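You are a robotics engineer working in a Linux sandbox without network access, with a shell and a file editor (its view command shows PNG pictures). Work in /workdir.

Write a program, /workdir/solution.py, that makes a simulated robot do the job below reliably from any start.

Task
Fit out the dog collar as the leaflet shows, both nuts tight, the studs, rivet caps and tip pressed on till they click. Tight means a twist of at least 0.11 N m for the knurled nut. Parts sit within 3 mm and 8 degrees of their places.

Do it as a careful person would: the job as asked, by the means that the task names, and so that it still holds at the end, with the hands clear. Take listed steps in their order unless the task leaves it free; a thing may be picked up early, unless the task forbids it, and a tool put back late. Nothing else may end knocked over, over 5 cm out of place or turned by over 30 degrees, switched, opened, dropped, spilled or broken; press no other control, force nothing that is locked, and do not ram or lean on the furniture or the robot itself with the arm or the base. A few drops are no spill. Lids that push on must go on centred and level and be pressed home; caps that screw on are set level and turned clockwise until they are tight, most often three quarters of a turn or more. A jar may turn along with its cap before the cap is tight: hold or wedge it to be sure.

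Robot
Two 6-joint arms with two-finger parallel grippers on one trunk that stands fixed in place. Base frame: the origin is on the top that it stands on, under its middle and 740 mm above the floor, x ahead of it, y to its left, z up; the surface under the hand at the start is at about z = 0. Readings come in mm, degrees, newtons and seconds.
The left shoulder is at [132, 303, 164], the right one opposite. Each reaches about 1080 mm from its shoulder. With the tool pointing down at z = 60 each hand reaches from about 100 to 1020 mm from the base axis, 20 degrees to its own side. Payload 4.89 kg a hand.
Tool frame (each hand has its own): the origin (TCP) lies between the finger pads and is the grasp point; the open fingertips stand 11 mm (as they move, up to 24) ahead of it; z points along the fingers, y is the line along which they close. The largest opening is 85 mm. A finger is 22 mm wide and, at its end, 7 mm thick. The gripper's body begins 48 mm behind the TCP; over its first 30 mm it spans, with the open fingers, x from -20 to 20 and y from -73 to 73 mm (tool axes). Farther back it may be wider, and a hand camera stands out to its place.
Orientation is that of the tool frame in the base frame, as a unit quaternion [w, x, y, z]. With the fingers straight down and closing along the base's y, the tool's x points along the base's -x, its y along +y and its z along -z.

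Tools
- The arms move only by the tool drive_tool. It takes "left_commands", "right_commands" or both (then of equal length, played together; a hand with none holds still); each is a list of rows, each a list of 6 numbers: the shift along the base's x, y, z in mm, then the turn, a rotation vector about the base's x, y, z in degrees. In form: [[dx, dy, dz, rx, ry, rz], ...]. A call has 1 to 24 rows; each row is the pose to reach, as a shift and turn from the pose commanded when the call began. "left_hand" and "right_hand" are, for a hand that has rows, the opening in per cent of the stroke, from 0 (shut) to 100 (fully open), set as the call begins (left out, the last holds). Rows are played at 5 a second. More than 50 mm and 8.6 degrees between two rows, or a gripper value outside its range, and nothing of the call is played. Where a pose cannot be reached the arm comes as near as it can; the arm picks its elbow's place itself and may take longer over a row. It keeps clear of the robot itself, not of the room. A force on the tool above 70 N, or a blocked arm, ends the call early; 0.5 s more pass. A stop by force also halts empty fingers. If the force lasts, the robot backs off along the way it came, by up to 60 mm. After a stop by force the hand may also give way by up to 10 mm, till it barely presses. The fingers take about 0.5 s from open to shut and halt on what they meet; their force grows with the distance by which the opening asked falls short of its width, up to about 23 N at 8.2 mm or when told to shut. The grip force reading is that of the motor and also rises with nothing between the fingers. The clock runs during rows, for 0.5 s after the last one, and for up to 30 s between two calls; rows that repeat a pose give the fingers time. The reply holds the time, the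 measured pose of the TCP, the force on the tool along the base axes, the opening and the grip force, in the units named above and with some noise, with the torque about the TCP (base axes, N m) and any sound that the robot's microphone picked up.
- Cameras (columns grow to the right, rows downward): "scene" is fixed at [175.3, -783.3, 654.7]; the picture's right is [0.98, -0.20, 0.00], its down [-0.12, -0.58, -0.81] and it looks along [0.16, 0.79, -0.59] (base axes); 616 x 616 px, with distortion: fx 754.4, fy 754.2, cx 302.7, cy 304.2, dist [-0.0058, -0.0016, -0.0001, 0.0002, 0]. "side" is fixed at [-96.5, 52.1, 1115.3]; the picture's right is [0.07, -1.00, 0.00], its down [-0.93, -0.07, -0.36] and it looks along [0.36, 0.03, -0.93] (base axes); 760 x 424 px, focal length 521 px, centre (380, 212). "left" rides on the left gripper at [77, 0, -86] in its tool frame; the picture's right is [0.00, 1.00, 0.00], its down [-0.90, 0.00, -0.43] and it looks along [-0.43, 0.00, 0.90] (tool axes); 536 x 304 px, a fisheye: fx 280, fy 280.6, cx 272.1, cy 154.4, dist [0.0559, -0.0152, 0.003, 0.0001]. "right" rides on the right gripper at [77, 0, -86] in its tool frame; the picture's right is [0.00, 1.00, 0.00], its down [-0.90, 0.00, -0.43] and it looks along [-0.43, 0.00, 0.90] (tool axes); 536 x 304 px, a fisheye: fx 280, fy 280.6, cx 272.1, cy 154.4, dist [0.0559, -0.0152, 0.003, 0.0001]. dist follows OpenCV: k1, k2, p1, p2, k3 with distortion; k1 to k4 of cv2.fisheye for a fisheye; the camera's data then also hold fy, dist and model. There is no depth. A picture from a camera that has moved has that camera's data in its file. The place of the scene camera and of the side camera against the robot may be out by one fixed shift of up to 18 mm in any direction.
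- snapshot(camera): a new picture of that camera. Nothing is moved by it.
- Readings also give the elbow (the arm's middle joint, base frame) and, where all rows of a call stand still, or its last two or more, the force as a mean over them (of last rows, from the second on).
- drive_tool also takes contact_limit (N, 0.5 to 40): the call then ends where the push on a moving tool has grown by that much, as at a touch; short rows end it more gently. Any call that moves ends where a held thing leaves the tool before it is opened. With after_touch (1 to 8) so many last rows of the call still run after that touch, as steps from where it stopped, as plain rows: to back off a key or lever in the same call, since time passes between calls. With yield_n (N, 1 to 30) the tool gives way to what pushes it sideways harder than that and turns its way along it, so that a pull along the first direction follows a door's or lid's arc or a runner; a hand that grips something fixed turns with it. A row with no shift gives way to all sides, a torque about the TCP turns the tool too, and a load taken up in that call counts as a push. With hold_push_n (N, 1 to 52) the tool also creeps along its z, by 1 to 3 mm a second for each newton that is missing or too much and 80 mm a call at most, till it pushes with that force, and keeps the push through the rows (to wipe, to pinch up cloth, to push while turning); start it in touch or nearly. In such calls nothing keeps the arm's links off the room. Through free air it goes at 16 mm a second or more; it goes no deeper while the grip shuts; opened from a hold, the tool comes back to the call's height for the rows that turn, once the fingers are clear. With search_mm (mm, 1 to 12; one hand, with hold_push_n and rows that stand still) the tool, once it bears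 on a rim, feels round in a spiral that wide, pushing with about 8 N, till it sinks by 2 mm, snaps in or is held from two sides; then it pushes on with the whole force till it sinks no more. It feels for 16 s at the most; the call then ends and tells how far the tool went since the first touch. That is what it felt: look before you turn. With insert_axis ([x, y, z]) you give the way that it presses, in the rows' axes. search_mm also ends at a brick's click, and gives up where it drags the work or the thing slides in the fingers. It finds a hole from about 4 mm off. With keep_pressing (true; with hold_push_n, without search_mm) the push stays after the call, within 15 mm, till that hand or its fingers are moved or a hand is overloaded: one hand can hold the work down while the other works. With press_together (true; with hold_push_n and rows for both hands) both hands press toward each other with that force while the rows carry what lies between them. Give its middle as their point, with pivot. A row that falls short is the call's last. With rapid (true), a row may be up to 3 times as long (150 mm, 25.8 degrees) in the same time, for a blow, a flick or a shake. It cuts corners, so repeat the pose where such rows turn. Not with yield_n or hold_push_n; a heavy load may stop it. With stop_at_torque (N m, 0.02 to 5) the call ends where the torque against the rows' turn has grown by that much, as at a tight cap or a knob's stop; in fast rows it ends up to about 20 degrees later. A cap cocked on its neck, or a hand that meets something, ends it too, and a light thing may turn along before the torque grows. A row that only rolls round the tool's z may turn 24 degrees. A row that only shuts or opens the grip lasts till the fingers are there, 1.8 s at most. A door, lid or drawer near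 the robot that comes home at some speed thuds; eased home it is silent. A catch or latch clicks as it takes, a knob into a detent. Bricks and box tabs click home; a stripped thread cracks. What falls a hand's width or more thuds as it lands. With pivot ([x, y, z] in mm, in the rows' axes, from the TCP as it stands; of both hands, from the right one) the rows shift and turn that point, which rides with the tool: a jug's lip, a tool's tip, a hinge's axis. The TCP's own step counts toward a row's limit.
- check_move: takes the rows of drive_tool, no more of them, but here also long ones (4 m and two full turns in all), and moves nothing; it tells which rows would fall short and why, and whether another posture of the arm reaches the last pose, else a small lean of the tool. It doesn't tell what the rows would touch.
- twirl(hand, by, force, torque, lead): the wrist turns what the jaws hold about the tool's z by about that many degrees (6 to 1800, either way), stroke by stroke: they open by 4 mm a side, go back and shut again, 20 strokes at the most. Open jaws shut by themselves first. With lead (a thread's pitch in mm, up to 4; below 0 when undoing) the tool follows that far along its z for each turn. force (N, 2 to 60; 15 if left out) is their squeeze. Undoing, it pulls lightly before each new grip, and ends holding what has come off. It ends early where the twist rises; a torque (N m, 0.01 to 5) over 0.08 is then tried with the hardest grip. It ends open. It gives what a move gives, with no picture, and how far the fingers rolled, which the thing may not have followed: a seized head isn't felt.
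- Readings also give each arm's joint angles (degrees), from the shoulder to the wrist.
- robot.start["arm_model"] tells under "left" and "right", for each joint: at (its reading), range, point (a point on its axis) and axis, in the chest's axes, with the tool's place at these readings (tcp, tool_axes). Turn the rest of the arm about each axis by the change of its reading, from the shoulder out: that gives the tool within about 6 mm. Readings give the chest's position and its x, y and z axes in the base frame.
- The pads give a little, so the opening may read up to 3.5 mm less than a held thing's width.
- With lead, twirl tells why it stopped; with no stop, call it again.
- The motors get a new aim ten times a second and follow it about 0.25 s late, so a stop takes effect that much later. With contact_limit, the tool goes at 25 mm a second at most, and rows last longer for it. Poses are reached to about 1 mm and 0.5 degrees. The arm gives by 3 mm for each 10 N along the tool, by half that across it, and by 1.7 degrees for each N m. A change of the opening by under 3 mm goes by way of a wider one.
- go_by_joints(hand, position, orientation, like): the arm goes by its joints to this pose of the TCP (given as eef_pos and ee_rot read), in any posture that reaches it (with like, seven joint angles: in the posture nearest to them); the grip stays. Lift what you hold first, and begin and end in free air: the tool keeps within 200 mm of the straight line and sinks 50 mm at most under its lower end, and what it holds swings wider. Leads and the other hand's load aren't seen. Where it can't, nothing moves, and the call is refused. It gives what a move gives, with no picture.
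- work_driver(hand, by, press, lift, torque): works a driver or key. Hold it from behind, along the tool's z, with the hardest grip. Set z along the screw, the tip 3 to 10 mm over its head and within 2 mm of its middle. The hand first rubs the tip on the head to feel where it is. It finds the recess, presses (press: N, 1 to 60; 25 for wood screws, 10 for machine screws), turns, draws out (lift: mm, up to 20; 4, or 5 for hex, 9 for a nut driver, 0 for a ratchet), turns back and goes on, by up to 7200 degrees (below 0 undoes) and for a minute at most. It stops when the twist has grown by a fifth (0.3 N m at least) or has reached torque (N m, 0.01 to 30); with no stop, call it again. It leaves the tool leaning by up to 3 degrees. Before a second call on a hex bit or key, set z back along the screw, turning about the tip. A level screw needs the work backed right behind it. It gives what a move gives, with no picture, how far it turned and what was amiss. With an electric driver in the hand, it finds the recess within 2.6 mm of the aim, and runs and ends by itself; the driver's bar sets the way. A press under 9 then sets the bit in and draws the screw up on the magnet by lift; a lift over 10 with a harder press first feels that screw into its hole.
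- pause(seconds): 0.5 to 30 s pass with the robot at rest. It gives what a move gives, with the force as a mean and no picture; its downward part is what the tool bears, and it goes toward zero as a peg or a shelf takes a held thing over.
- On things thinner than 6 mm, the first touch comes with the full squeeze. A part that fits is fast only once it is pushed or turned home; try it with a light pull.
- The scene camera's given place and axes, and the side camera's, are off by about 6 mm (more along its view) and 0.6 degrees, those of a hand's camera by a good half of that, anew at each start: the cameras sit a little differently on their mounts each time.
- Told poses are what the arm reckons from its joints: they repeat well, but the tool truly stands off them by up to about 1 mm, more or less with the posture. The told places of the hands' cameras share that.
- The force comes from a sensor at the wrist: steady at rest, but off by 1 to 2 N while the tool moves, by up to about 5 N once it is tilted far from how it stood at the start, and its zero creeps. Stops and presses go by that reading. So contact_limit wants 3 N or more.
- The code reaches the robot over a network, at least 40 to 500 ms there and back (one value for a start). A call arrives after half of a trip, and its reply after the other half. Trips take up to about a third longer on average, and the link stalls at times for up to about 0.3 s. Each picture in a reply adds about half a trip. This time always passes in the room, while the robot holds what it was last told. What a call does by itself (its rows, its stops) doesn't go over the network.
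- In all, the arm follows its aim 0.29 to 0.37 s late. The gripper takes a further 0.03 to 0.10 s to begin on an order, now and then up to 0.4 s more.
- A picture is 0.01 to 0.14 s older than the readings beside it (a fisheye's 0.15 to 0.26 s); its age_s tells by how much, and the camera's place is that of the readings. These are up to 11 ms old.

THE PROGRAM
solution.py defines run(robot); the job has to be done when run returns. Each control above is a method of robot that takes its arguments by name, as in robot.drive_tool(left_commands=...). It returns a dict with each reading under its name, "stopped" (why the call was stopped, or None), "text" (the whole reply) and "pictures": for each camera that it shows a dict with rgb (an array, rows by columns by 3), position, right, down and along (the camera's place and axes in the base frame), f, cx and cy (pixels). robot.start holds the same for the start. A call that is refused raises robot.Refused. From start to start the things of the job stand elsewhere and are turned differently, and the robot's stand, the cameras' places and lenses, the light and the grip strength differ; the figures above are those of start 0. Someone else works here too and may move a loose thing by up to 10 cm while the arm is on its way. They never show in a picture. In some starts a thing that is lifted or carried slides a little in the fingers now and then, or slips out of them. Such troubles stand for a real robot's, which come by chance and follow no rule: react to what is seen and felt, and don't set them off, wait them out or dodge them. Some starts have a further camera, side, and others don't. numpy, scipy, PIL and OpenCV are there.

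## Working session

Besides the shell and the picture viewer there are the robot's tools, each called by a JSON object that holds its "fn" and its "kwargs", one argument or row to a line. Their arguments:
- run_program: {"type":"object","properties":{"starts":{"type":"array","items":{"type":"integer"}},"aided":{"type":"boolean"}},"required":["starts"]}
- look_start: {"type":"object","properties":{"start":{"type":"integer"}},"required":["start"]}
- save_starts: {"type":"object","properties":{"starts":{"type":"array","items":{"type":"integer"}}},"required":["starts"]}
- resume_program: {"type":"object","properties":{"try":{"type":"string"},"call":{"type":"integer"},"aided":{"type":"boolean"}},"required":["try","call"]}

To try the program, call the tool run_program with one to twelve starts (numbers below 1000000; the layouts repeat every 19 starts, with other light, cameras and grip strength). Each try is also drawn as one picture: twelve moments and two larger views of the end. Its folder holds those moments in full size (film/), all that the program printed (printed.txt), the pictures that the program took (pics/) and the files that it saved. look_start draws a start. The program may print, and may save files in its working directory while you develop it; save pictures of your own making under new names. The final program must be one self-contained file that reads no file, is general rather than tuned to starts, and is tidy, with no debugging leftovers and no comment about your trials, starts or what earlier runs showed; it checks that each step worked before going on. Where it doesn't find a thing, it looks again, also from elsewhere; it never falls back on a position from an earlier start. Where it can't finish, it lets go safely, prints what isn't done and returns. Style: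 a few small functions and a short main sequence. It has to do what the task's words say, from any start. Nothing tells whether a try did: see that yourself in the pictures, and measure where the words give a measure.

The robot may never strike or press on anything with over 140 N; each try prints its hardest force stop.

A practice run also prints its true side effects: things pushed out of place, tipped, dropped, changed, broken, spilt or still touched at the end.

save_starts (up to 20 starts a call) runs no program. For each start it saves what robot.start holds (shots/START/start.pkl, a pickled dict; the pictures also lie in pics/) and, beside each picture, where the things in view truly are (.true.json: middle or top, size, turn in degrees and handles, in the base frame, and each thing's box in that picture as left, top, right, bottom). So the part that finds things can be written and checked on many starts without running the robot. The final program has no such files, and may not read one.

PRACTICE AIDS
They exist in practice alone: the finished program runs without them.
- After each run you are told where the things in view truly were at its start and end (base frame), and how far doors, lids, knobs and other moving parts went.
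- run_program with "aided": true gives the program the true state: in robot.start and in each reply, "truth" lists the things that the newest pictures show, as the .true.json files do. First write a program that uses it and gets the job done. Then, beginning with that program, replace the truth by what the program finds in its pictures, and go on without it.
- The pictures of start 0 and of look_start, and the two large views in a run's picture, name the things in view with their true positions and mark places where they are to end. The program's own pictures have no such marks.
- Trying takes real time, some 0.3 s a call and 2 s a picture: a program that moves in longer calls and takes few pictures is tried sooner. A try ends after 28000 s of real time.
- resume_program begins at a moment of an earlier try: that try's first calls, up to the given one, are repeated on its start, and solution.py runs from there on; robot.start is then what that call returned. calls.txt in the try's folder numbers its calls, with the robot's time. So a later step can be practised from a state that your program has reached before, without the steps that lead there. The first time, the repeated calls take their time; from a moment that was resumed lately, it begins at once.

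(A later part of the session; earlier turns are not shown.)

```bash
cd /workdir; ls runs | tail -12; for s in 163 164 168 169; do echo "=== $s"; grep -E "DROPPED|GAVE UP|MISHAP|PICK FAILED|DRAGGED" runs/024_start$s/log.txt | cut -c1-170 | grep -v "slipped on purpose" | head -70; done
```

```text
022_start161
023_start135
023_start137
023_start143
023_start148
024_start163
024_start164
024_start165
024_start166
024_start167
024_start168
024_start169
=== 163
DROPPED buckle [322.3, 247.1, 72.3] [323.0, 244.0, 3.0] tilt 0 uv [-245.0, -72.0]
PICK FAILED no buckle is there [322.39, 242.45, 0.0, 6.09, 0.0]
PICK FAILED no buckle is there [319.38, 248.4, 13.0, 5.85, 0.0]
DROPPED cover tab [394.8, 182.2, 64.3] [395.0, 183.0, 25.0] tilt 0 uv [-184.0, 0.0]
MISHAP no cover tab could be taken up
MISHAP no cover tab could be taken up
MISHAP no cover tab could be taken up
GAVE UP cover tab no cover tab could be taken up
DROPPED knurled nut [334.7, 143.8, 72.0] [335.0, 143.0, 5.0] tilt 0 uv [-144.0, -60.0]
DROPPED knurled nut [394.7, 160.9, 67.7] [395.0, 161.0, 37.0] tilt 0 uv [-162.0, 0.0]
PICK FAILED the knurled nut was missed [399.25, 221.8, 13.0, 0.0, 0.0]
PICK FAILED the knurled nut was missed [257.83, -196.22, 0.0, 0.0, 0.0]
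PICK FAILED no knurled nut is there [268.02, -207.69, 0.0, 0.0, 0.0]
PICK FAILED the knurled nut was missed [402.35, 145.37, 13.0, 0.0, 0.0]
PICK FAILED no knurled nut is there [333.83, 141.77, 5.0, 0.0, 0.0]
PICK FAILED no knurled nut is there [334.29, 140.71, 13.0, 0.0, 0.0]
MISHAP no knurled nut could be taken up
PICK FAILED the knurled nut was missed [248.28, -176.88, 0.0, 0.0, 0.0]
PICK FAILED no knurled nut is there [399.25, 221.8, 13.0, 0.0, 0.0]
PICK FAILED no knurled nut is there [257.83, -196.22, 0.0, 0.0, 0.0]
PICK FAILED no knurled nut is there [268.02, -207.69, 0.0, 0.0, 0.0]
PICK FAILED the knurled nut was missed [402.35, 145.37, 13.0, 0.0, 0.0]
PICK FAILED no knurled nut is there [333.83, 141.77, 5.0, 0.0, 0.0]
PICK FAILED no knurled nut is there [334.29, 140.71, 13.0, 0.0, 0.0]
MISHAP no knurled nut could be taken up
PICK FAILED the knurled nut was missed [248.28, -176.88, 0.0, 0.0, 0.0]
PICK FAILED the knurled nut was missed [399.25, 221.8, 13.0, 0.0, 0.0]
PICK FAILED no knurled nut is there [257.83, -196.22, 0.0, 0.0, 0.0]
PICK FAILED no knurled nut is there [214.0, -148.0, 0.0, -162.3, 0.0]
PICK FAILED no knurled nut is there [268.02, -207.69, 0.0, 0.0, 0.0]
PICK FAILED the knurled nut was missed [402.35, 145.37, 13.0, 0.0, 0.0]
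PICK FAILED no knurled nut is there [333.83, 141.77, 5.0, 0.0, 0.0]
PICK FAILED no knurled nut is there [334.29, 140.71, 13.0, 0.0, 0.0]
MISHAP no knurled nut could be taken up
GAVE UP knurled nut no knurled nut could be taken up
DROPPED name plate [255.5, 91.8, 72.3] [254.0, 87.0, 7.0] tilt 0 uv [-88.0, -141.0]
PICK FAILED no name plate is there [254.94, 88.73, 13.0, 101.16, 0.0]
DRAGGED [253.12, 86.93, 5.0, 102.12, 0.0] [246.0, 58.0]
PICK FAILED the name plate was missed [253.39, 86.87, 5.0, 103.48, 0.0]
DRAGGED [249.09, 71.72, 0.0, 101.06, 0.0] [246.0, 42.0]
PICK FAILED the name plate was missed [246.0, 58.0, 0.0, 102.12, 0.0]
PICK FAILED no name plate is there [246.0, 42.0, 0.0, 101.06, 0.0]
PICK FAILED the name plate was missed [251.52, 56.69, 13.0, 101.22, 0.0]
PICK FAILED no name plate is there [249.17, 58.93, 0.0, 100.61, 0.0]
PICK FAILED the name plate was missed [251.18, 53.32, 13.0, 101.39, 0.0]
PICK FAILED no name plate is there [249.01, 57.76, 0.0, 100.78, 0.0]
MISHAP the part slipped out of the fingers
DROPPED name plate [395.1, -31.1, 52.6] [395.0, -30.0, 19.0] tilt 0 uv [29.0, 0.0]
PICK FAILED no name plate is there [249.68, 60.03, 5.0, 99.39, 0.0]
PICK FAILED no name plate is there [252.69, 84.42, 0.0, 100.56, 0.0]
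PICK FAILED no name plate is there [249.88, 70.0, 13.0, 103.42, 0.0]
MISHAP no name plate could be taken up
PICK FAILED no name plate is there [249.68, 60.03, 5.0, 99.39, 0.0]
PICK FAILED no name plate is there [252.69, 84.42, 0.0, 100.56, 0.0]
PICK FAILED no name plate is there [249.88, 70.0, 13.0, 103.42, 0.0]
MISHAP no name plate could be taken up
GAVE UP name plate no name plate could be taken up
DROPPED rivet cap [335.0, -131.1, 78.1] [298.0, -119.0, 5.0] tilt 180 uv [118.0, -97.0]
MISHAP the rivet cap is not in its place
PICK FAILED no rivet cap is there [394.06, -62.12, 20.0, -90.01, 0.0]
PICK FAILED no rivet cap is there [298.03, -117.25, 5.0, 0.0, 0.0]
MISHAP no rivet cap could be taken up
PICK FAILED no rivet cap is there [298.03, -117.25, 5.0, 0.0, 0.0]
MISHAP no rivet cap could be taken up
PICK FAILED no rivet cap is there [298.03, -117.25, 5.0, 0.0, 0.0]
MISHAP no rivet cap could be taken up
GAVE UP rivet cap no rivet cap could be taken up
DROPPED cone stud [308.0, -35.6, 78.0] [306.0, -22.0, 5.0] tilt 119 uv [21.0, -89.0]
DROPPED red stud [395.0, 31.6, 74.6] [394.0, 16.0, 25.0] tilt 17 uv [-17.0, -1.0]
PICK FAILED no red stud is there [256.0, 16.0, 0.0, 180.0, 0.0]
=== 164
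DROPPED lead ring [240.1, 125.2, 72.0] [240.0, 122.0, 14.0] tilt 25 uv [-122.0, -155.0]
PICK FAILED no lead ring is there [241.03, 121.5, 13.0, 291.15, 0.0]
PICK FAILED no lead ring is there [237.5, 122.69, 13.0, 290.37, 0.0]
PICK FAILED no lead ring is there [239.81, 124.27, 13.0, 289.19, 0.0]
PICK FAILED no lead ring is there [238.56, 117.55, 5.0, 290.34, 0.0]
PICK FAILED no lead ring is there [241.8, 118.88, 13.0, 291.32, 0.0]
MISHAP no lead ring could be taken up
PICK FAILED the lead ring was missed [240.19, 122.18, 13.0, 291.07, 0.0]
DRAGGED [248.89, 123.78, 5.0, 292.42, 0.0] [278.0, 130.0]
PICK FAILED the lead ring was missed [238.25, 119.75, 5.0, 291.07, 0.0]
DRAGGED [283.3, 134.82, 0.0, 292.32, 0.0] [298.0, 158.0]
PICK FAILED the lead ring was missed [278.0, 130.0, 0.0, 292.42, 0.0]
PICK FAILED no cover tab is there [252.37, 59.95, 13.0, 112.21, 0.0]
PICK FAILED the cover tab was missed [244.17, -3.7, 13.0, 87.54, 0.0]
PICK FAILED no cover tab is there [241.45, -7.6, 0.0, 90.79, 0.0]
PICK FAILED no cover tab is there [244.65, -10.26, 13.0, 91.19, 0.0]
PICK FAILED no knurled nut is there [491.0, 180.66, 0.0, 0.0, 0.0]
MISHAP the part slipped out of the fingers
DROPPED knurled nut [394.5, 138.5, 71.4] [393.0, 123.0, 26.0] tilt 90 uv [-123.0, -2.0]
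MISHAP the part slipped out of the fingers
DROPPED knurled nut [376.9, 212.1, 72.6] [395.0, 206.0, 41.0] tilt 4 uv [-206.0, -0.0]
PICK FAILED no knurled nut is there [399.34, 220.52, 13.0, 0.0, 0.0]
PICK FAILED the knurled nut was missed [183.2, -84.99, 0.0, 0.0, 0.0]
PICK FAILED no knurled nut is there [182.4, -61.41, 0.0, 0.0, 0.0]
MISHAP no knurled nut could be taken up
PICK FAILED the knurled nut was missed [399.34, 220.52, 13.0, 0.0, 0.0]
PICK FAILED the knurled nut was missed [160.95, -87.02, 0.0, 0.0, 0.0]
PICK FAILED no knurled nut is there [163.08, -58.89, 0.0, 0.0, 0.0]
PICK FAILED no knurled nut is there [183.2, -84.99, 0.0, 0.0, 0.0]
PICK FAILED no knurled nut is there [182.4, -61.41, 0.0, 0.0, 0.0]
MISHAP no knurled nut could be taken up
GAVE UP knurled nut no knurled nut could be taken up
PICK FAILED the name plate was missed [201.06, 39.06, 13.0, 111.06, 0.0]
PICK FAILED no name plate is there [184.06, 17.32, 13.0, 110.67, 0.0]
DRAGGED [180.37, 20.38, 0.0, 112.59, 0.0] [154.0, 8.0]
PICK FAILED the name plate was missed [179.13, 20.65, 0.0, 114.76, 0.0]
DROPPED name plate [254.4, 11.4, 71.6] [253.0, 10.0, 7.0] tilt 0 uv [-10.0, -142.0]
PICK FAILED no name plate is there [255.2, 8.39, 13.0, 127.7, 0.0]
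DRAGGED [250.56, 13.65, 0.0, 126.68, 0.0] [262.0, -14.0]
PICK FAILED the name plate was missed [252.96, 10.15, 0.0, 128.0, 0.0]
PICK FAILED no name plate is there [262.0, -14.0, 0.0, 126.68, 0.0]
PICK FAILED the name plate was missed [253.66, 9.48, 5.0, 126.25, 0.0]
PICK FAILED no name plate is there [261.35, -8.07, 0.0, 127.48, 0.0]
PICK FAILED the name plate was missed [264.41, -16.38, 13.0, 127.16, 0.0]
PICK FAILED no name plate is there [277.68, -30.46, 0.0, 127.6, 0.0]
PICK FAILED no name plate is there [180.86, 18.89, 5.0, 113.19, 0.0]
PICK FAILED the name plate was missed [260.6, -8.71, 5.0, 125.72, 0.0]
MISHAP no name plate could be taken up
DROPPED rivet cap [395.8, -29.2, 71.8] [396.0, -29.0, 25.0] tilt 0 uv [29.0, 1.0]
MISHAP no rivet cap could be taken up
MISHAP no rivet cap could be taken up
MISHAP no rivet cap could be taken up
MISHAP no rivet cap could be taken up
GAVE UP rivet cap no rivet cap could be taken up
DROPPED teal stud [394.4, 72.0, 77.9] [365.0, 70.0, 19.0] tilt 90 uv [-70.0, -30.0]
DROPPED cone stud [394.8, 63.1, 68.4] [395.0, 63.0, 26.0] tilt 0 uv [-63.0, 0.0]
PICK FAILED no strap tip is there [177.87, -73.59, 4.0, 190.13, 11.0]
PICK FAILED the part slipped out of the fingers [162.0, -132.0, 4.0, -180.0, 11.0]
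DROPPED strap tip [293.7, -183.4, 72.2] [287.0, -188.0, 5.0] tilt 11 uv [188.0, -108.0]
=== 168
DROPPED buckle [325.9, 209.1, 72.4] [325.0, 211.0, 7.0] tilt 11 uv [-260.0, -71.0]
PICK FAILED no buckle is there [324.42, 210.65, 13.0, 6.11, 0.0]
MISHAP the part slipped out of the fingers
DROPPED buckle [358.6, 263.3, 72.2] [318.0, 278.0, 3.0] tilt 0 uv [-327.0, -78.0]
DROPPED cover tab [360.8, 114.4, 72.0] [360.0, 126.0, 30.0] tilt 82 uv [-175.0, -36.0]
PICK FAILED no cover tab is there [395.18, -260.27, 13.0, 88.46, 0.0]
MISHAP no cover tab could be taken up
PICK FAILED the cover tab was missed [394.72, -258.63, 13.0, 88.44, 0.0]
MISHAP no cover tab could be taken up
PICK FAILED no cover tab is there [395.24, -257.4, 13.0, 88.41, 0.0]
MISHAP no cover tab could be taken up
GAVE UP cover tab no cover tab could be taken up
MISHAP the knurled nut has slid in the fingers
MISHAP the arm fell short
MISHAP the arm fell short
DROPPED name plate [331.9, -71.9, 71.8] [330.0, -71.0, 2.0] tilt 0 uv [22.0, -66.0]
DRAGGED [331.48, -71.56, 0.0, 101.19, 0.0] [302.0, -76.0]
PICK FAILED the name plate was missed [330.27, -71.05, 0.0, 103.06, 0.0]
DROPPED rivet cap [335.6, 51.4, 71.1] [334.0, 51.0, 5.0] tilt 0 uv [-100.0, -62.0]
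DROPPED rivet cap [335.6, 1.8, 78.4] [275.0, -42.0, 6.0] tilt 128 uv [-7.0, -121.0]
DROPPED cone stud [395.7, 75.6, 72.2] [395.0, 75.0, 26.0] tilt 0 uv [-124.0, -1.0]
DROPPED red stud [263.7, -75.5, 78.0] [238.0, -81.0, 7.0] tilt 0 uv [32.0, -158.0]
MISHAP the part slipped out of the fingers
DROPPED red stud [381.0, -135.1, 71.7] [348.0, -149.0, 8.0] tilt 88 uv [100.0, -48.0]
PICK FAILED no red stud is there [307.19, -394.03, 0.0, 0.0, 0.0]
PICK FAILED no red stud is there [-28.59, 68.15, 0.0, 0.0, 0.0]
PICK FAILED no red stud is there [555.99, -59.54, 0.0, 0.0, 0.0]
PICK FAILED no cone stud is there [326.06, -376.76, 0.0, 0.0, 0.0]
PICK FAILED no cone stud is there [332.41, -400.9, 0.0, 0.0, 0.0]
PICK FAILED no cone stud is there [307.19, -394.03, 0.0, 0.0, 0.0]
PICK FAILED no cone stud is there [-28.59, 68.15, 0.0, 0.0, 0.0]
PICK FAILED no cone stud is there [349.09, -147.52, 0.0, 0.0, 0.0]
PICK FAILED no cone stud is there [556.7, -59.48, 0.0, 0.0, 0.0]
PICK FAILED the cone stud was missed [541.07, -101.55, 0.0, 0.0, 0.0]
PICK FAILED no cone stud is there [-77.25, -819.58, 5.0, 0.0, 0.0]
PICK FAILED the cone stud is out of reach [-32.51, -63.22, 0.0, 0.0, 0.0]
PICK FAILED no cone stud is there [-66.98, -812.75, 13.0, 0.0, 0.0]
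MISHAP no cone stud could be taken up
PICK FAILED no cone stud is there [326.06, -376.76, 0.0, 0.0, 0.0]
PICK FAILED no cone stud is there [307.75, -394.13, 0.0, 0.0, 0.0]
PICK FAILED no cone stud is there [332.41, -400.9, 0.0, 0.0, 0.0]
PICK FAILED no cone stud is there [-28.59, 68.15, 0.0, 0.0, 0.0]
PICK FAILED no cone stud is there [558.23, -59.02, 0.0, 0.0, 0.0]
PICK FAILED no cone stud is there [349.09, -147.52, 0.0, 0.0, 0.0]
PICK FAILED the cone stud was missed [541.07, -101.55, 0.0, 0.0, 0.0]
PICK FAILED no cone stud is there [-77.25, -819.58, 5.0, 0.0, 0.0]
PICK FAILED the cone stud is out of reach [-32.51, -63.22, 0.0, 0.0, 0.0]
PICK FAILED no cone stud is there [-66.98, -812.75, 13.0, 0.0, 0.0]
MISHAP no cone stud could be taken up
PICK FAILED no cone stud is there [-11.47, 80.03, 0.0, 0.0, 0.0]
PICK FAILED no cone stud is there [326.06, -376.76, 0.0, 0.0, 0.0]
PICK FAILED no cone stud is there [307.75, -394.13, 0.0, 0.0, 0.0]
PICK FAILED no cone stud is there [332.41, -400.9, 0.0, 0.0, 0.0]
PICK FAILED no cone stud is there [313.77, 38.73, 0.0, 0.0, 0.0]
PICK FAILED no cone stud is there [-28.59, 68.15, 0.0, 0.0, 0.0]
PICK FAILED no cone stud is there [349.09, -147.52, 0.0, 0.0, 0.0]
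PICK FAILED no cone stud is there [541.07, -101.55, 0.0, 0.0, 0.0]
PICK FAILED no cone stud is there [-77.25, -819.58, 5.0, 0.0, 0.0]
PICK FAILED the cone stud is out of reach [-32.51, -63.22, 0.0, 0.0, 0.0]
MISHAP no cone stud could be taken up
PICK FAILED no cone stud is there [-11.47, 80.03, 0.0, 0.0, 0.0]
PICK FAILED no cone stud is there [325.75, -377.07, 0.0, 0.0, 0.0]
PICK FAILED no cone stud is there [308.0, -394.82, 0.0, 0.0, 0.0]
PICK FAILED no cone stud is there [313.77, 38.73, 0.0, 0.0, 0.0]
PICK FAILED no cone stud is there [-28.59, 68.15, 0.0, 0.0, 0.0]
PICK FAILED no cone stud is there [332.09, -401.16, 0.0, 0.0, 0.0]
PICK FAILED no cone stud is there [349.09, -147.52, 0.0, 0.0, 0.0]
PICK FAILED no cone stud is there [541.07, -101.55, 0.0, 0.0, 0.0]
PICK FAILED the cone stud was missed [560.73, -57.16, 0.0, 0.0, 0.0]
PICK FAILED no cone stud is there [-77.25, -819.58, 5.0, 0.0, 0.0]
=== 169
DROPPED buckle [324.7, 196.4, 72.3] [328.0, 194.0, 7.0] tilt 12 uv [-243.0, -66.0]
PICK FAILED no buckle is there [325.92, 194.68, 13.0, 170.31, 0.0]
PICK FAILED no buckle is there [325.07, 198.75, 13.0, 172.81, 0.0]
PICK FAILED no buckle is there [327.31, 194.51, 13.0, 169.9, 0.0]
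PICK FAILED no buckle is there [326.05, 188.9, 13.0, 163.98, 0.0]
PICK FAILED no buckle is there [326.16, 198.46, 0.0, 170.52, 0.0]
MISHAP the buckle does not go on
DROPPED cover tab [309.1, 64.2, 72.2] [310.0, 63.0, 16.0] tilt 0 uv [-112.0, -84.0]
MISHAP the part slipped out of the fingers
DROPPED cover tab [358.7, 104.0, 72.5] [354.0, 111.0, 23.0] tilt 18 uv [-160.0, -40.0]
PICK FAILED no cover tab is there [308.55, 61.63, 5.0, 103.5, 0.0]
MISHAP the cover tab does not go on
DROPPED knurled nut [394.1, 174.4, 72.0] [394.0, 176.0, 33.0] tilt 0 uv [-225.0, -0.0]
PICK FAILED no knurled nut is there [289.75, -70.43, 0.0, 0.0, 0.0]
MISHAP no knurled nut could be taken up
PICK FAILED the knurled nut was missed [283.31, -95.95, 0.0, 0.0, 0.0]
PICK FAILED no knurled nut is there [291.13, -70.38, 0.0, 0.0, 0.0]
PICK FAILED the knurled nut was missed [398.11, 170.48, 13.0, 0.0, 0.0]
MISHAP no knurled nut could be taken up
PICK FAILED no knurled nut is there [283.31, -95.95, 0.0, 0.0, 0.0]
PICK FAILED the knurled nut was missed [301.26, -89.74, 0.0, 0.0, 0.0]
PICK FAILED no knurled nut is there [291.13, -70.38, 0.0, 0.0, 0.0]
PICK FAILED no knurled nut is there [312.0, -65.88, 0.0, 0.0, 0.0]
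PICK FAILED no knurled nut is there [398.11, 170.48, 13.0, 0.0, 0.0]
MISHAP no knurled nut could be taken up
PICK FAILED no knurled nut is there [283.31, -95.95, 0.0, 0.0, 0.0]
PICK FAILED the knurled nut was missed [332.49, -53.22, 0.0, 0.0, 0.0]
PICK FAILED no knurled nut is there [301.26, -89.74, 0.0, 0.0, 0.0]
PICK FAILED no knurled nut is there [291.13, -70.38, 0.0, 0.0, 0.0]
PICK FAILED the knurled nut was missed [312.0, -65.88, 0.0, 0.0, 0.0]
PICK FAILED the knurled nut was missed [398.11, 170.48, 13.0, 0.0, 0.0]
MISHAP no knurled nut could be taken up
GAVE UP knurled nut no knurled nut could be taken up
DROPPED name plate [257.9, 42.4, 71.6] [281.0, 29.0, 7.0] tilt 0 uv [-78.0, -113.0]
PICK FAILED the name plate was missed [280.89, 33.68, 13.0, 106.49, 0.0]
DRAGGED [278.47, 29.83, 5.0, 104.02, 0.0] [280.0, 0.0]
PICK FAILED the name plate was missed [279.83, 29.72, 5.0, 105.06, 0.0]
PICK FAILED no name plate is there [280.0, 0.0, 0.0, 104.02, 0.0]
PICK FAILED no name plate is there [281.19, 5.86, 13.0, 105.58, 0.0]
MISHAP the part slipped out of the fingers
DROPPED name plate [333.9, -62.6, 72.0] [299.0, -71.0, 6.0] tilt 22 uv [22.0, -95.0]
DRAGGED [299.91, -71.46, 0.0, 132.28, 0.0] [328.0, -62.0]
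PICK FAILED the name plate was missed [297.97, -68.56, 0.0, 130.77, 0.0]
PICK FAILED no name plate is there [328.0, -62.0, 0.0, 132.28, 0.0]
DRAGGED [293.51, -75.98, 0.0, 133.67, 0.0] [320.0, -62.0]
PICK FAILED the name plate was missed [292.85, -75.55, 0.0, 134.58, 0.0]
DROPPED rivet cap [329.5, -143.8, 71.3] [329.0, -145.0, 5.0] tilt 0 uv [96.0, -66.0]
DROPPED teal stud [326.0, -15.9, 71.8] [318.0, -1.0, 7.0] tilt 165 uv [-48.0, -76.0]
DROPPED red stud [322.6, -93.8, 78.3] [274.0, -122.0, 7.0] tilt 90 uv [73.0, -121.0]
PICK FAILED no red stud is there [275.87, -117.92, 0.0, 0.0, 0.0]
PICK FAILED no red stud is there [240.0, -40.0, 0.0, 180.0, 0.0]
DROPPED red stud [287.1, -132.2, 78.1] [252.0, -112.0, 7.0] tilt 90 uv [63.0, -143.0]
PICK FAILED no red stud is there [318.11, -4.4, 0.0, 0.0, 0.0]
PICK FAILED no red stud is there [275.16, -118.64, 0.0, 0.0, 0.0]
PICK FAILED no red stud is there [221.56, -206.35, 0.0, 0.0, 0.0]
PICK FAILED no cone stud is there [318.11, -4.4, 0.0, 0.0, 0.0]
PICK FAILED no cone stud is there [275.16, -118.64, 0.0, 0.0, 0.0]
DROPPED teal stud [327.9, -192.6, 78.0] [327.0, -180.0, 7.0] tilt 90 uv [131.0, -68.0]
PICK FAILED no strap tip is there [291.78, -85.16, 4.0, 348.56, 11.0]
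DRAGGED [336.16, -31.62, 4.0, 301.89, 11.0] [328.0, -60.0]
PICK FAILED the strap tip was missed [337.17, -32.14, 4.0, 303.84, 11.0]
DRAGGED [332.28, -41.83, 4.0, 304.17, 11.0] [328.0, -62.0]
PICK FAILED the strap tip was missed [328.0, -60.0, 4.0, 301.89, 11.0]
DRAGGED [330.16, -52.33, 4.0, 305.7, 11.0] [328.0, -62.0]
PICK FAILED the strap tip was missed [328.0, -62.0, 4.0, 304.17, 11.0]
DRAGGED [328.6, -58.3, 4.0, 305.98, 11.0] [328.0, -62.0]
PICK FAILED the strap tip was missed [328.0, -62.0, 4.0, 305.7, 11.0]
DRAGGED [328.12, -60.62, 4.0, 305.89, 11.0] [328.0, -62.0]
PICK FAILED the strap tip was missed [328.0, -62.0, 4.0, 305.98, 11.0]
DRAGGED [327.99, -60.75, 4.0, 306.45, 11.0] [328.0, -62.0]
```

```bash
cd /workdir && for s in 164 167; do echo "=== $s"; grep -n -i -E "force|overload" runs/024_start$s/log.txt | grep -v "LOWERED" | cut -c1-260 | head -5; done; n=$(grep -n -i "above 70\|too high\|force on the tool" runs/024_start164/log.txt | head -1 | cut -d: -f1); echo $n
```

```text
=== 164
70:  #48 102.5 12 r [395.4, 239.5, 38.5] 90 F [0.3, -0.4, 0.3] Mz 0.02 w 44.1 27.4 stopped in row 11 (right hand): the force on the tool changed by as much as was asked; the commanded pose now lies on the row's li
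206:  #144 294.3 1 r [238.5, 129.2, 34.7] -68 F [1.0, 0.3, 0.8] Mz 0.01 w 8.8 3.1 stops so far: 1, the hardest at 70 N / stopped in row 1 (right hand): the force on the tool passed its limit at 70 N (the readings
219:  #154 306.7 9 r [246.6, 129.1, 27.4] -67 F [0.5, 0.3, 0.5] Mz 0.0 w 52.8 0.1 stops so far: 1, the hardest at 70 N / stopped in row 9 (right hand): the force on the tool changed by as much as was asked; the c
225:  #160 317.5 24 r [248.9, 123.6, 34.0] -67 F [0.2, -0.2, 0.6] Mz -0.01 w 0.0 19.4 stops so far: 1, the hardest at 70 N / stopped in row 19 (right hand): the force on the tool changed by as much as was asked; the 
241:  #171 333.2 9 r [281.4, 140.8, 24.8] -67 F [0.0, 0.0, 0.5] Mz -0.02 w 53.5 0.1 stops so far: 1, the hardest at 70 N / stopped in row 9 (right hand): the force on the tool changed by as much as was asked; the c
=== 167
85:  #59 143.6 9 r [352.0, 99.3, 36.8] 116 F [-1.2, -0.3, 2.0] Mz -0.01 w 53.2 0.0 stopped in row 9 (right hand): the force on the tool changed by as much as was asked; the commanded pose now lies on the row's lin
91:  #65 155.3 24 r [351.8, 98.7, 40.9] 116 F [-0.2, 0.3, 0.8] Mz 0.0 w 0.0 18.3 stopped in row 17 (right hand): the force on the tool changed by as much as was asked; the commanded pose now lies on the row's li
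171:  #122 283.4 9 r [333.6, 89.5, 31.7] -66 F [-1.0, -0.3, 1.4] Mz -0.02 w 53.2 0.1 stopped in row 8 (right hand): the force on the tool changed by as much as was asked; the commanded pose now lies on the row's lin
221:  #161 359.9 12 r [394.5, 89.0, 39.5] -90 F [0.3, -0.3, -0.1] Mz -0.02 w 44.1 27.7 stopped in row 12 (right hand): the force on the tool changed by as much as was asked; the commanded pose now lies on the row's li
264:  #192 414.5 9 r [346.7, 3.4, 41.4] 108 F [-1.0, -0.1, -0.2] Mz -0.04 w 52.8 0.0 stopped in row 8 (right hand): the force on the tool changed by as much as was asked; the commanded pose now lies on the row's lin
70
```

```bash
cd /workdir && for s in 165 166 167; do echo "=== $s"; grep -E "=====|DROPPED|GAVE UP|MISHAP|PICK FAILED|DRAGGED|SEATED" runs/024_start$s/log.txt | cut -c1-150 | grep -v "slipped on purpose" | head -42; done
```

```text
=== 165
===== buckle -239
DROPPED buckle [251.4, 286.3, 72.2] [245.0, 285.0, 11.0] tilt 19 uv [-235.0, -51.0]
===== buckle -239
DRAGGED [247.84, 288.09, 0.0, 49.06, 0.0] [232.0, 264.0]
PICK FAILED the buckle was missed [245.88, 282.94, 0.0, 47.58, 0.0]
PICK FAILED no buckle is there [232.0, 264.0, 0.0, 49.06, 0.0]
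PICK FAILED no buckle is there [247.05, 285.71, 13.0, 45.64, 0.0]
DRAGGED [228.83, 297.96, 0.0, 67.32, 0.0] [230.0, 326.0]
PICK FAILED the buckle was missed [228.33, 296.0, 0.0, 70.42, 0.0]
DRAGGED [228.54, 322.34, 0.0, 67.03, 0.0] [216.0, 348.0]
PICK FAILED the buckle was missed [230.0, 326.0, 0.0, 67.32, 0.0]
DRAGGED [221.15, 342.61, 0.0, 67.13, 0.0] [200.0, 360.0]
PICK FAILED the buckle was missed [216.0, 348.0, 0.0, 67.03, 0.0]
SEATED buckle False 0.93 [0.37, -0.49, 0.12] [295.83, 289.14, 17.54, -90.13, 0.0] TRUE buckle [296.0, 289.0, 20.0] yaw 90.0 tilt 0 [17.0, 22.0]
===== lead ring -129
SEATED lead ring False 0.92 [0.62, -0.28, 0.0] [295.56, 179.49, 17.67, -90.01, 0.0] TRUE lead ring [296.0, 179.0, 20.0] yaw -90.0 tilt 0 [17.0, 22.0]
===== cover tab -183
SEATED cover tab False 0.71 [0.05, 0.11, -0.53] [295.84, 233.53, 22.08, -90.1, 0.0] TRUE cover tab [296.0, 234.0, 25.0] yaw 89.0 tilt 0 [22.0, 27.0]
===== knurled nut -205
SEATED knurled nut True 0.68 [-1.16, -2.17, 0.08] [295.67, 255.43, 27.49, -90.09, 0.0] TRUE knurled nut [295.0, 255.0, 37.0] yaw -122.0 tilt 0 [32.0, 
===== knurled nut -161
PICK FAILED the knurled nut is out of reach [352.9, 83.71, 0.0, 0.0, 0.0]
DROPPED knurled nut [239.8, 130.9, 72.2] [240.0, 130.0, 5.0] tilt 0 uv [-80.0, -56.0]
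===== knurled nut -161
SEATED knurled nut True 0.58 [-1.2, -1.66, -0.05] [295.37, 211.3, 27.2, -89.96, 0.0] TRUE knurled nut [295.0, 211.0, 37.0] yaw 75.0 tilt 0 [32.0, 42.0
===== name plate 30
SEATED name plate False 0.86 [-0.22, -0.53, -0.4] [295.68, 19.96, 17.26, -90.02, 0.0] TRUE name plate [295.0, 19.0, 19.0] yaw 89.0 tilt 0 [17.0, 20.0]
===== rivet cap -2
DROPPED rivet cap [295.5, 52.1, 67.9] [295.0, 52.0, 26.0] tilt 0 uv [-2.0, -1.0]
===== rivet cap -2
SEATED rivet cap True 0.79 [0.02, 0.23, 0.04] [295.51, 52.42, 20.01, -90.05, 0.0] TRUE rivet cap [295.0, 52.0, 25.0] yaw 5.0 tilt 0 [20.0, 30.0]
===== rivet cap 62
PICK FAILED no rivet cap is there [295.19, 37.74, 13.0, 0.0, 0.0]
PICK FAILED no rivet cap is there [190.0, -23.1, 5.0, 0.0, 0.0]
PICK FAILED the rivet cap was missed [193.02, -25.12, 13.0, 0.0, 0.0]
MISHAP no rivet cap could be taken up
===== rivet cap 62
PICK FAILED no rivet cap is there [295.19, 37.74, 13.0, 0.0, 0.0]
PICK FAILED no rivet cap is there [193.03, -29.93, 13.0, 0.0, 0.0]
PICK FAILED the rivet cap was missed [190.12, -25.02, 5.0, 0.0, 0.0]
PICK FAILED the rivet cap was missed [192.39, -23.6, 13.0, 0.0, 0.0]
MISHAP no rivet cap could be taken up
=== 166
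===== buckle -239
DROPPED buckle [329.5, 224.7, 71.6] [287.0, 230.0, 10.0] tilt 16 uv [-230.0, -58.0]
===== buckle -239
DRAGGED [284.47, 234.12, 0.0, 127.1, 0.0] [256.0, 226.0]
PICK FAILED the buckle was missed [287.91, 225.77, 0.0, 122.23, 0.0]
SEATED buckle False 0.91 [0.55, -0.58, 0.0] [344.96, 238.64, 16.82, -90.01, 0.0] TRUE buckle [345.0, 238.0, 20.0] yaw -90.0 tilt 0 [17.0, 22.0]
===== lead ring -129
DROPPED lead ring [302.4, 118.5, 72.0] [296.0, 116.0, 11.0] tilt 25 uv [-116.0, -49.0]
===== lead ring -129
PICK FAILED the lead ring was missed [297.24, 117.99, 13.0, 252.78, 0.0]
DRAGGED [278.01, 112.56, 0.0, 266.55, 0.0] [270.0, 84.0]
PICK FAILED the lead ring was missed [296.12, 114.53, 0.0, 250.27, 0.0]
DRAGGED [270.24, 83.5, 0.0, 266.36, 0.0] [262.0, 56.0]
PICK FAILED the lead ring was missed [270.0, 84.0, 0.0, 266.55, 0.0]
SEATED lead ring False 0.83 [0.53, -0.12, 0.09] [344.97, 128.75, 17.6, -90.1, 0.0] TRUE lead ring [346.0, 129.0, 20.0] yaw -90.0 tilt 0 [17.0, 22.0]
===== cover tab -183
SEATED cover tab False 0.68 [0.59, -0.43, 0.36] [345.14, 182.82, 21.8, -90.01, 0.0] TRUE cover tab [346.0, 182.0, 25.0] yaw 90.0 tilt 0 [22.0, 27.0]
===== knurled nut -205
SEATED knurled nut True 0.53 [-1.25, -1.84, 0.05] [344.77, 204.74, 26.15, -90.06, 0.0] TRUE knurled nut [345.0, 205.0, 37.0] yaw 113.0 tilt 0 [32.0, 4
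===== knurled nut -161
DROPPED knurled nut [345.4, 114.3, 78.2] [345.0, 205.0, 37.0] tilt 0 uv [-205.0, 0.0]
===== knurled nut -161
PICK FAILED the knurled nut was missed [332.6, -403.44, 0.0, 0.0, 0.0]
PICK FAILED no knurled nut is there [344.63, 219.46, 13.0, 0.0, 0.0]
MISHAP no knurled nut could be taken up
===== knurled nut -161
PICK FAILED no knurled nut is there [200.09, -75.46, 0.0, 0.0, 0.0]
PICK FAILED no knurled nut is there [12.83, -116.79, 0.0, 0.0, 0.0]
PICK FAILED the knurled nut was missed [303.41, -349.25, 0.0, 0.0, 0.0]
PICK FAILED no knurled nut is there [332.6, -403.44, 0.0, 0.0, 0.0]
PICK FAILED no knurled nut is there [344.63, 219.46, 13.0, 0.0, 0.0]
MISHAP no knurled nut could be taken up
===== knurled nut -161
PICK FAILED no knurled nut is there [12.83, -116.79, 0.0, 0.0, 0.0]
PICK FAILED the knurled nut was missed [344.13, -356.76, 0.0, 0.0, 0.0]
PICK FAILED no knurled nut is there [303.41, -349.25, 0.0, 0.0, 0.0]
PICK FAILED no knurled nut is there [332.6, -403.44, 0.0, 0.0, 0.0]
PICK FAILED no knurled nut is there [254.0, 206.0, 0.0, 38.22, 0.0]
MISHAP no knurled nut could be taken up
GAVE UP knurled nut no knurled nut could be taken up
===== name plate 30
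PICK FAILED the name plate was missed [222.0, -24.0, 0.0, 0.0, 0.0]
=== 167
===== buckle -239
DROPPED buckle [381.0, 88.4, 72.1] [352.0, 98.0, 13.0] tilt 21 uv [-248.0, -43.0]
===== buckle -239
DRAGGED [351.65, 98.63, 13.0, 115.39, 0.0] [336.0, 122.0]
PICK FAILED the buckle was missed [350.69, 99.59, 13.0, 110.5, 0.0]
PICK FAILED no buckle is there [336.0, 122.0, 0.0, 115.39, 0.0]
PICK FAILED no buckle is there [333.37, 89.46, 0.0, 116.06, 0.0]
PICK FAILED no buckle is there [332.84, 92.39, 13.0, 111.95, 0.0]
PICK FAILED no buckle is there [351.96, 97.87, 5.0, 106.89, 0.0]
PICK FAILED no buckle is there [332.67, 86.03, 0.0, 114.66, 0.0]
PICK FAILED no buckle is there [330.24, 95.24, 13.0, 110.3, 0.0]
PICK FAILED no buckle is there [353.0, 96.8, 0.0, 108.48, 0.0]
MISHAP no buckle could be taken up
===== buckle -239
PICK FAILED the buckle was missed [312.0, 154.0, 0.0, -180.0, 0.0]
SEATED buckle False 0.93 [-0.05, -0.24, -0.03] [394.87, 89.73, 16.66, -89.92, 0.0] TRUE buckle [395.0, 89.0, 20.0] yaw 90.0 tilt 0 [17.0, 22.0]
===== lead ring -129
DROPPED lead ring [351.8, -3.7, 71.8] [348.0, -1.0, 11.0] tilt 25 uv [-149.0, -47.0]
===== lead ring -129
DRAGGED [349.29, -2.0, 13.0, 287.9, 0.0] [340.0, 22.0]
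PICK FAILED the lead ring was missed [347.38, 1.81, 13.0, 260.73, 0.0]
DRAGGED [337.11, 8.72, 0.0, 274.22, 0.0] [340.0, 38.0]
PICK FAILED the lead ring was missed [340.0, 22.0, 0.0, 287.9, 0.0]
DRAGGED [325.22, 32.18, 0.0, 268.79, 0.0] [340.0, 38.0]
PICK FAILED the lead ring was missed [340.0, 38.0, 0.0, 274.22, 0.0]
PICK FAILED no lead ring is there [340.0, 38.0, 0.0, 268.79, 0.0]
PICK FAILED no lead ring is there [348.38, -4.87, 0.0, 264.7, 0.0]
PICK FAILED the arm fell short [342.71, 61.38, 0.0, 220.45, 0.0]
DRAGGED [327.37, 64.64, 0.0, 210.55, 0.0] [340.0, 38.0]
PICK FAILED the lead ring was missed [327.37, 65.36, 0.0, 202.29, 0.0]
PICK FAILED no lead ring is there [340.0, 38.0, 0.0, 210.55, 0.0]
PICK FAILED no lead ring is there [341.99, 56.08, 13.0, 224.2, 0.0]
PICK FAILED no lead ring is there [324.78, 78.57, 13.0, 200.73, 0.0]
MISHAP no lead ring could be taken up
===== lead ring -129
SEATED lead ring False 0.9 [-0.22, -0.25, -0.12] [395.14, -20.26, 17.49, -89.83, 0.0] TRUE lead ring [395.0, -21.0, 20.0] yaw -90.0 tilt 0 [17.0, 22.0
===== cover tab -183
DROPPED cover tab [302.5, -50.7, 71.8] [312.0, -48.0, 6.0] tilt 15 uv [-102.0, -83.0]
===== cover tab -183
PICK FAILED no cover tab is there [312.0, -49.24, 13.0, 99.18, 0.0]
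DRAGGED [311.84, -46.16, 0.0, 98.0, 0.0] [340.0, -56.0]
PICK FAILED the cover tab was missed [312.12, -47.5, 0.0, 99.56, 0.0]
```

```bash
cd /workdir && sed -n 190,212p runs/024_start164/log.txt | cut -c1-200; echo; n=$(grep -n "passed its limit" runs/024_start167/log.txt | head -1 | cut -d: -f1); sed -n $((n-14)),$((n+3))p runs/024_start167/log.txt | cut -c1-200
```

```text
AGAIN ['0.36 [239. 118.   5.]', '0.36 [242. 120.  13.]', '0.25 [240. 122.   5.]']
  #132 274.7 9 r [319.2, 229.9, 249.9] 8 F [0.8, -1.2, -0.9] Mz -0.11 w 85.0 0.1 
  #133 picture 41
AGAIN ['0.69 [240. 122.  13.]', '0.42 [238. 120.   5.]', '0.17 [382. 240.  13.]']
  #134 280.2 1 r [320.1, 229.9, 249.8] 8 F [0.5, -1.4, -1.0] Mz -0.17 w 53.2 0.1 
PLAN [238.03, 127.78, 31.91, -68.93, 0.0] w44 a0 t0 cost 0.12
  #136 283.7 14 r [237.8, 127.7, 127.2] -68 F [0.7, 0.5, -0.2] Mz 0.01 w 53.2 0.0 
  #137 picture 42
LOCATE lead ring 0.7 [239.48, 122.18, 13.0, 288.5, 0.0] TRUE lead ring [240.0, 122.0, 14.0] yaw -67.0 tilt 25 [4.0, 24.0]
PLAN [237.58, 127.87, 31.91, -71.5, 0.0] w44 a0 t0 cost 0.07
  #139 285.6 2 r [237.8, 127.7, 127.1] -71 F [0.6, -0.1, -0.2] Mz -0.03 w 53.2 0.0 
  #140 289.2 15 r [238.3, 127.8, 59.4] -71 F [0.3, -0.1, -0.2] Mz 0.0 w 53.2 0.0 
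  #141 picture 43
LOCATE lead ring 0.53 [239.95, 123.59, 13.0, 291.53, 0.0] TRUE lead ring [240.0, 122.0, 14.0] yaw -67.0 tilt 25 [4.0, 24.0]
  #142 292.5 9 r [238.3, 129.1, 32.5] -68 F [0.4, 0.1, 1.6] Mz 0.01 w 53.2 0.4 
  #143 293.3 1 r [238.3, 129.1, 32.5] -68 F [0.6, 0.3, 1.2] Mz -0.01 w 53.2 0.3 
  #144 294.3 1 r [238.5, 129.2, 34.7] -68 F [1.0, 0.3, 0.8] Mz 0.01 w 8.8 3.1 stops so far: 1, the hardest at 70 N / stopped in row 1 (right hand): the force on the tool passed its limit at 70 N (the 
  #145 295.6 1 r [238.3, 129.0, 33.9] -68 F [0.3, 0.2, -0.1] Mz 0.0 w 52.8 0.1 stops so far: 1, the hardest at 70 N
PICK FAILED the lead ring was missed [240.19, 122.18, 13.0, 291.07, 0.0]
  #146 296.4 1 r [238.4, 129.0, 33.9] -68 F [0.6, 0.2, -0.2] Mz -0.01 w 52.8 0.1 stops so far: 1, the hardest at 70 N
PLAN [236.09, 125.35, 23.91, -68.93, 0.0] w44 a0 t0 cost 0.12
  #148 297.9 4 r [236.5, 125.9, 118.9] -69 F [0.4, 0.0, -0.7] Mz 0.01 w 52.8 0.0 stops so far: 1, the hardest at 70 N
  #149 picture 44

DROPPED teal stud [394.7, -54.4, 75.0] [395.0, -76.0, 24.0] tilt 0 uv [-74.0, 0.0]
===== teal stud -95
  #1143 2147.6 1 r [394.7, -54.4, 75.0] 82 F [-0.6, -1.3, -0.6] Mz 0.01 w 24.1 0.1 
PLAN [297.69, -359.97, 26.19, 75.0, 0.0] w14.6 a0 t0 cost 0.0
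  #1145 2151.0 11 r [298.3, -360.1, 121.1] 75 F [0.1, -0.7, -0.9] Mz -0.03 w 24.1 0.0 
  #1146 picture 248
LOCATE teal stud 0.68 [298.26, -359.56, 0.0, 0.0, 0.0] TRUE stone stud [298.0, -360.0, 7.0] yaw 156.0 tilt 0 [0.0, 13.0]
PLAN [298.26, -359.56, 26.19, 75.0, 0.0] w14.6 a0 t0 cost 0.0
  #1148 2153.0 2 r [298.4, -360.1, 121.2] 75 F [0.0, -0.7, -1.1] Mz -0.03 w 24.1 0.1 
  #1149 2157.0 15 r [298.0, -360.1, 54.1] 75 F [-0.5, -0.6, -0.5] Mz -0.02 w 24.1 0.1 
  #1150 picture 249
LOCATE teal stud 0.63 [297.92, -359.09, 0.0, 0.0, 0.0] TRUE stone stud [298.0, -360.0, 7.0] yaw 156.0 tilt 0 [0.0, 13.0]
  #1151 2160.8 9 r [297.6, -359.0, 33.5] 75 F [-0.3, -0.7, -0.3] Mz -0.02 w 24.1 0.0 right hand out of reach, approached as far as the arm can: row 7 (row 7: the arm would meet the robot's body; short
  #1152 2162.1 2 r [297.7, -359.0, 35.8] 75 F [-0.4, -0.7, -0.6] Mz -0.02 w 24.1 0.0 
  #1153 2163.2 1 r [298.5, -358.9, 37.2] 75 F [0.6, -1.0, 2.6] Mz -0.02 w 5.9 0.0 stops so far: 1, the hardest at 70 N / stopped in row 1 (right hand): the force on the tool passed its limit at 70 N (
  #1154 2164.5 1 r [297.2, -359.0, 37.2] 75 F [-1.2, -0.7, 3.3] Mz -0.01 w 24.1 0.1 stops so far: 1, the hardest at 70 N
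PICK FAILED the teal stud was missed [297.69, -359.97, 0.0, 0.0, 0.0]
  #1155 2168.2 14 r [389.7, -329.7, 248.3] 0 F [-0.9, -0.6, -1.4] Mz -0.04 w 84.7 0.0 stops so far: 1, the hardest at 70 N
```

```bash
cd /workdir && grep -E "=====|DROPPED|GAVE UP|MISHAP|PICK FAILED|DRAGGED|SEATED|STRAP" runs/024_start165/log.txt | cut -c1-150 | grep -v "slipped on purpose" | sed -n 55,110p;  grep -E "=====|DROPPED|GAVE UP|MISHAP|PICK FAILED|DRAGGED|SEATED|STRAP" runs/024_start166/log.txt | cut -c1-150 | grep -v "slipped on purpose" | sed -n 46,80p
```

```text
PICK FAILED the rivet cap was missed [192.39, -23.6, 13.0, 0.0, 0.0]
MISHAP no rivet cap could be taken up
===== rivet cap 62
DROPPED rivet cap [295.9, -12.2, 77.8] [293.0, -59.0, 18.0] tilt 90 uv [109.0, -3.0]
===== rivet cap 62
PICK FAILED the rivet cap was missed [196.83, -136.29, 0.0, 0.0, 0.0]
STRAP 0.27 [-0.11, -0.18, -0.22, 0.03, 0.02]
STRAP 0.37 [-0.25, 0.03, -0.31, 0.04, 0.0]
SEATED rivet cap False 0.64 [0.06, -2.58, 0.0] [295.59, -11.79, 20.0, -90.01, 0.0] TRUE rivet cap [295.0, -12.0, 17.0] yaw 70.0 tilt 0 [12.0, 22.0]
MISHAP the rivet cap is not in its place
GAVE UP rivet cap the rivet cap is not in its place
===== teal stud -95
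DROPPED teal stud [239.7, 51.3, 78.1] [247.0, 30.0, 7.0] tilt 0 uv [20.0, -49.0]
===== teal stud -95
STRAP 0.25 [-0.23, -0.16, -0.11, 0.03, -0.0]
STRAP 0.4 [-0.01, -0.32, -0.32, 0.01, -0.0]
SEATED teal stud False 0.72 [0.81, -1.06, -0.01] [295.58, 144.89, 16.67, -90.0, 0.0] TRUE stone stud [296.0, 145.0, 19.0] yaw 56.0 tilt 0 [12.0, 25.0]
===== cone stud -63
DROPPED cone stud [283.3, 121.4, 78.8] [276.0, 104.0, 21.0] tilt 0 uv [-54.0, -20.0]
===== cone stud -63
STRAP 0.23 [0.14, -1.4, -0.6, -0.04, -0.0]
STRAP 0.37 [-0.06, -0.54, -0.08, 0.03, -0.0]
SEATED cone stud False 0.77 [0.16, -1.35, 0.0] [295.61, 113.21, 17.0, -90.01, 0.0] TRUE cone stud [295.0, 113.0, 21.0] yaw 69.0 tilt 0 [12.0, 30.0]
===== red stud -31
DROPPED red stud [295.6, 81.6, 68.6] [295.0, 113.0, 21.0] tilt 0 uv [-63.0, -1.0]
===== red stud -31
PICK FAILED no red stud is there [184.57, -84.21, 0.0, 0.0, 0.0]
PICK FAILED the red stud is out of reach [185.74, 660.04, 0.0, 0.0, 0.0]
PICK FAILED the red stud is out of reach [-86.09, 7.38, 0.0, 0.0, 0.0]
PICK FAILED no red stud is there [176.22, -31.96, 0.0, 0.0, 0.0]
PICK FAILED no red stud is there [-11.81, -72.31, 0.0, 0.0, 0.0]
PICK FAILED the red stud is out of reach [86.32, 486.26, 0.0, 0.0, 0.0]
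PICK FAILED no red stud is there [183.93, -8.83, 0.0, 0.0, 0.0]
PICK FAILED the red stud was missed [262.02, 85.5, 13.0, 0.0, 0.0]
PICK FAILED the red stud was missed [439.41, -35.83, 0.0, 0.0, 0.0]
STRAP 0.34 [0.34, -0.11, -2.21, 0.04, -0.03]
MISHAP the red stud does not go on
===== red stud -31
PICK FAILED no red stud is there [222.0, 78.0, 0.0, 0.0, 0.0]
PICK FAILED no red stud is there [225.06, 79.74, 0.0, 0.0, 0.0]
PICK FAILED the red stud is out of reach [185.74, 660.04, 0.0, 0.0, 0.0]
PICK FAILED the red stud is out of reach [-86.09, 7.38, 0.0, 0.0, 0.0]
PICK FAILED no red stud is there [176.22, -31.96, 0.0, 0.0, 0.0]
PICK FAILED no red stud is there [-11.81, -72.31, 0.0, 0.0, 0.0]
PICK FAILED the red stud is out of reach [86.32, 486.26, 0.0, 0.0, 0.0]
PICK FAILED no red stud is there [470.84, 41.62, 0.0, 0.0, 0.0]
PICK FAILED the red stud was missed [445.43, -50.33, 0.0, 0.0, 0.0]
PICK FAILED no red stud is there [421.54, -456.33, 0.0, 0.0, 0.0]
MISHAP no red stud could be taken up
===== red stud -31
PICK FAILED no red stud is there [224.66, 80.73, 0.0, 0.0, 0.0]
PICK FAILED the red stud is out of reach [185.74, 660.04, 0.0, 0.0, 0.0]
PICK FAILED the red stud is out of reach [-86.09, 7.38, 0.0, 0.0, 0.0]
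PICK FAILED no red stud is there [185.17, -7.97, 0.0, 0.0, 0.0]
PICK FAILED the red stud is out of reach [85.87, 486.83, 0.0, 0.0, 0.0]
PICK FAILED no red stud is there [-11.81, -72.31, 0.0, 0.0, 0.0]
PICK FAILED no knurled nut is there [254.0, 206.0, 0.0, 38.22, 0.0]
MISHAP no knurled nut could be taken up
GAVE UP knurled nut no knurled nut could be taken up
===== name plate 30
PICK FAILED the name plate was missed [222.0, -24.0, 0.0, 0.0, 0.0]
PICK FAILED the name plate was missed [222.84, -24.11, 0.0, 0.0, 0.0]
DROPPED name plate [328.9, -29.2, 71.3] [338.0, -29.0, 18.0] tilt 23 uv [29.0, -7.0]
===== name plate 30
PICK FAILED no name plate is there [226.48, -20.48, 13.0, 0.0, 0.0]
PICK FAILED no name plate is there [226.29, -27.17, 13.0, 0.0, 0.0]
PICK FAILED no name plate is there [509.03, -17.31, 0.0, 83.46, 0.0]
PICK FAILED no name plate is there [224.16, -23.23, 5.0, 0.0, 0.0]
MISHAP no name plate could be taken up
===== name plate 30
PICK FAILED no name plate is there [226.48, -20.48, 13.0, 0.0, 0.0]
PICK FAILED no name plate is there [226.29, -27.17, 13.0, 0.0, 0.0]
PICK FAILED no name plate is there [509.03, -17.31, 0.0, 83.46, 0.0]
PICK FAILED no name plate is there [224.16, -23.23, 5.0, 0.0, 0.0]
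MISHAP no name plate could be taken up
===== name plate 30
PICK FAILED no name plate is there [226.48, -20.48, 13.0, 0.0, 0.0]
PICK FAILED no name plate is there [226.29, -27.17, 13.0, 0.0, 0.0]
PICK FAILED no name plate is there [509.03, -17.31, 0.0, 83.46, 0.0]
PICK FAILED no name plate is there [224.16, -23.23, 5.0, 0.0, 0.0]
MISHAP no name plate could be taken up
GAVE UP name plate no name plate could be taken up
===== rivet cap -2
STRAP 0.25 [-0.39, -0.46, 0.35, -0.06, -0.0]
STRAP 0.33 [-0.12, 0.02, -0.34, 0.01, 0.0]
SEATED rivet cap False 0.25 [-0.7, 0.52, 0.0] [344.92, 1.63, 20.0, -90.01, 0.0] TRUE rivet cap [351.0, -1.0, 18.0] yaw 170.0 tilt 90 [10.0, 25.0]
MISHAP the rivet cap is not in its place
===== rivet cap -2
PICK FAILED no rivet cap is there [344.22, 2.15, 20.0, -90.01, 0.0]
STRAP 0.21 [-0.21, 0.13, -0.23, -0.01, 0.01]
STRAP 0.36 [-0.37, -0.27, -0.19, 0.04, 0.0]
```

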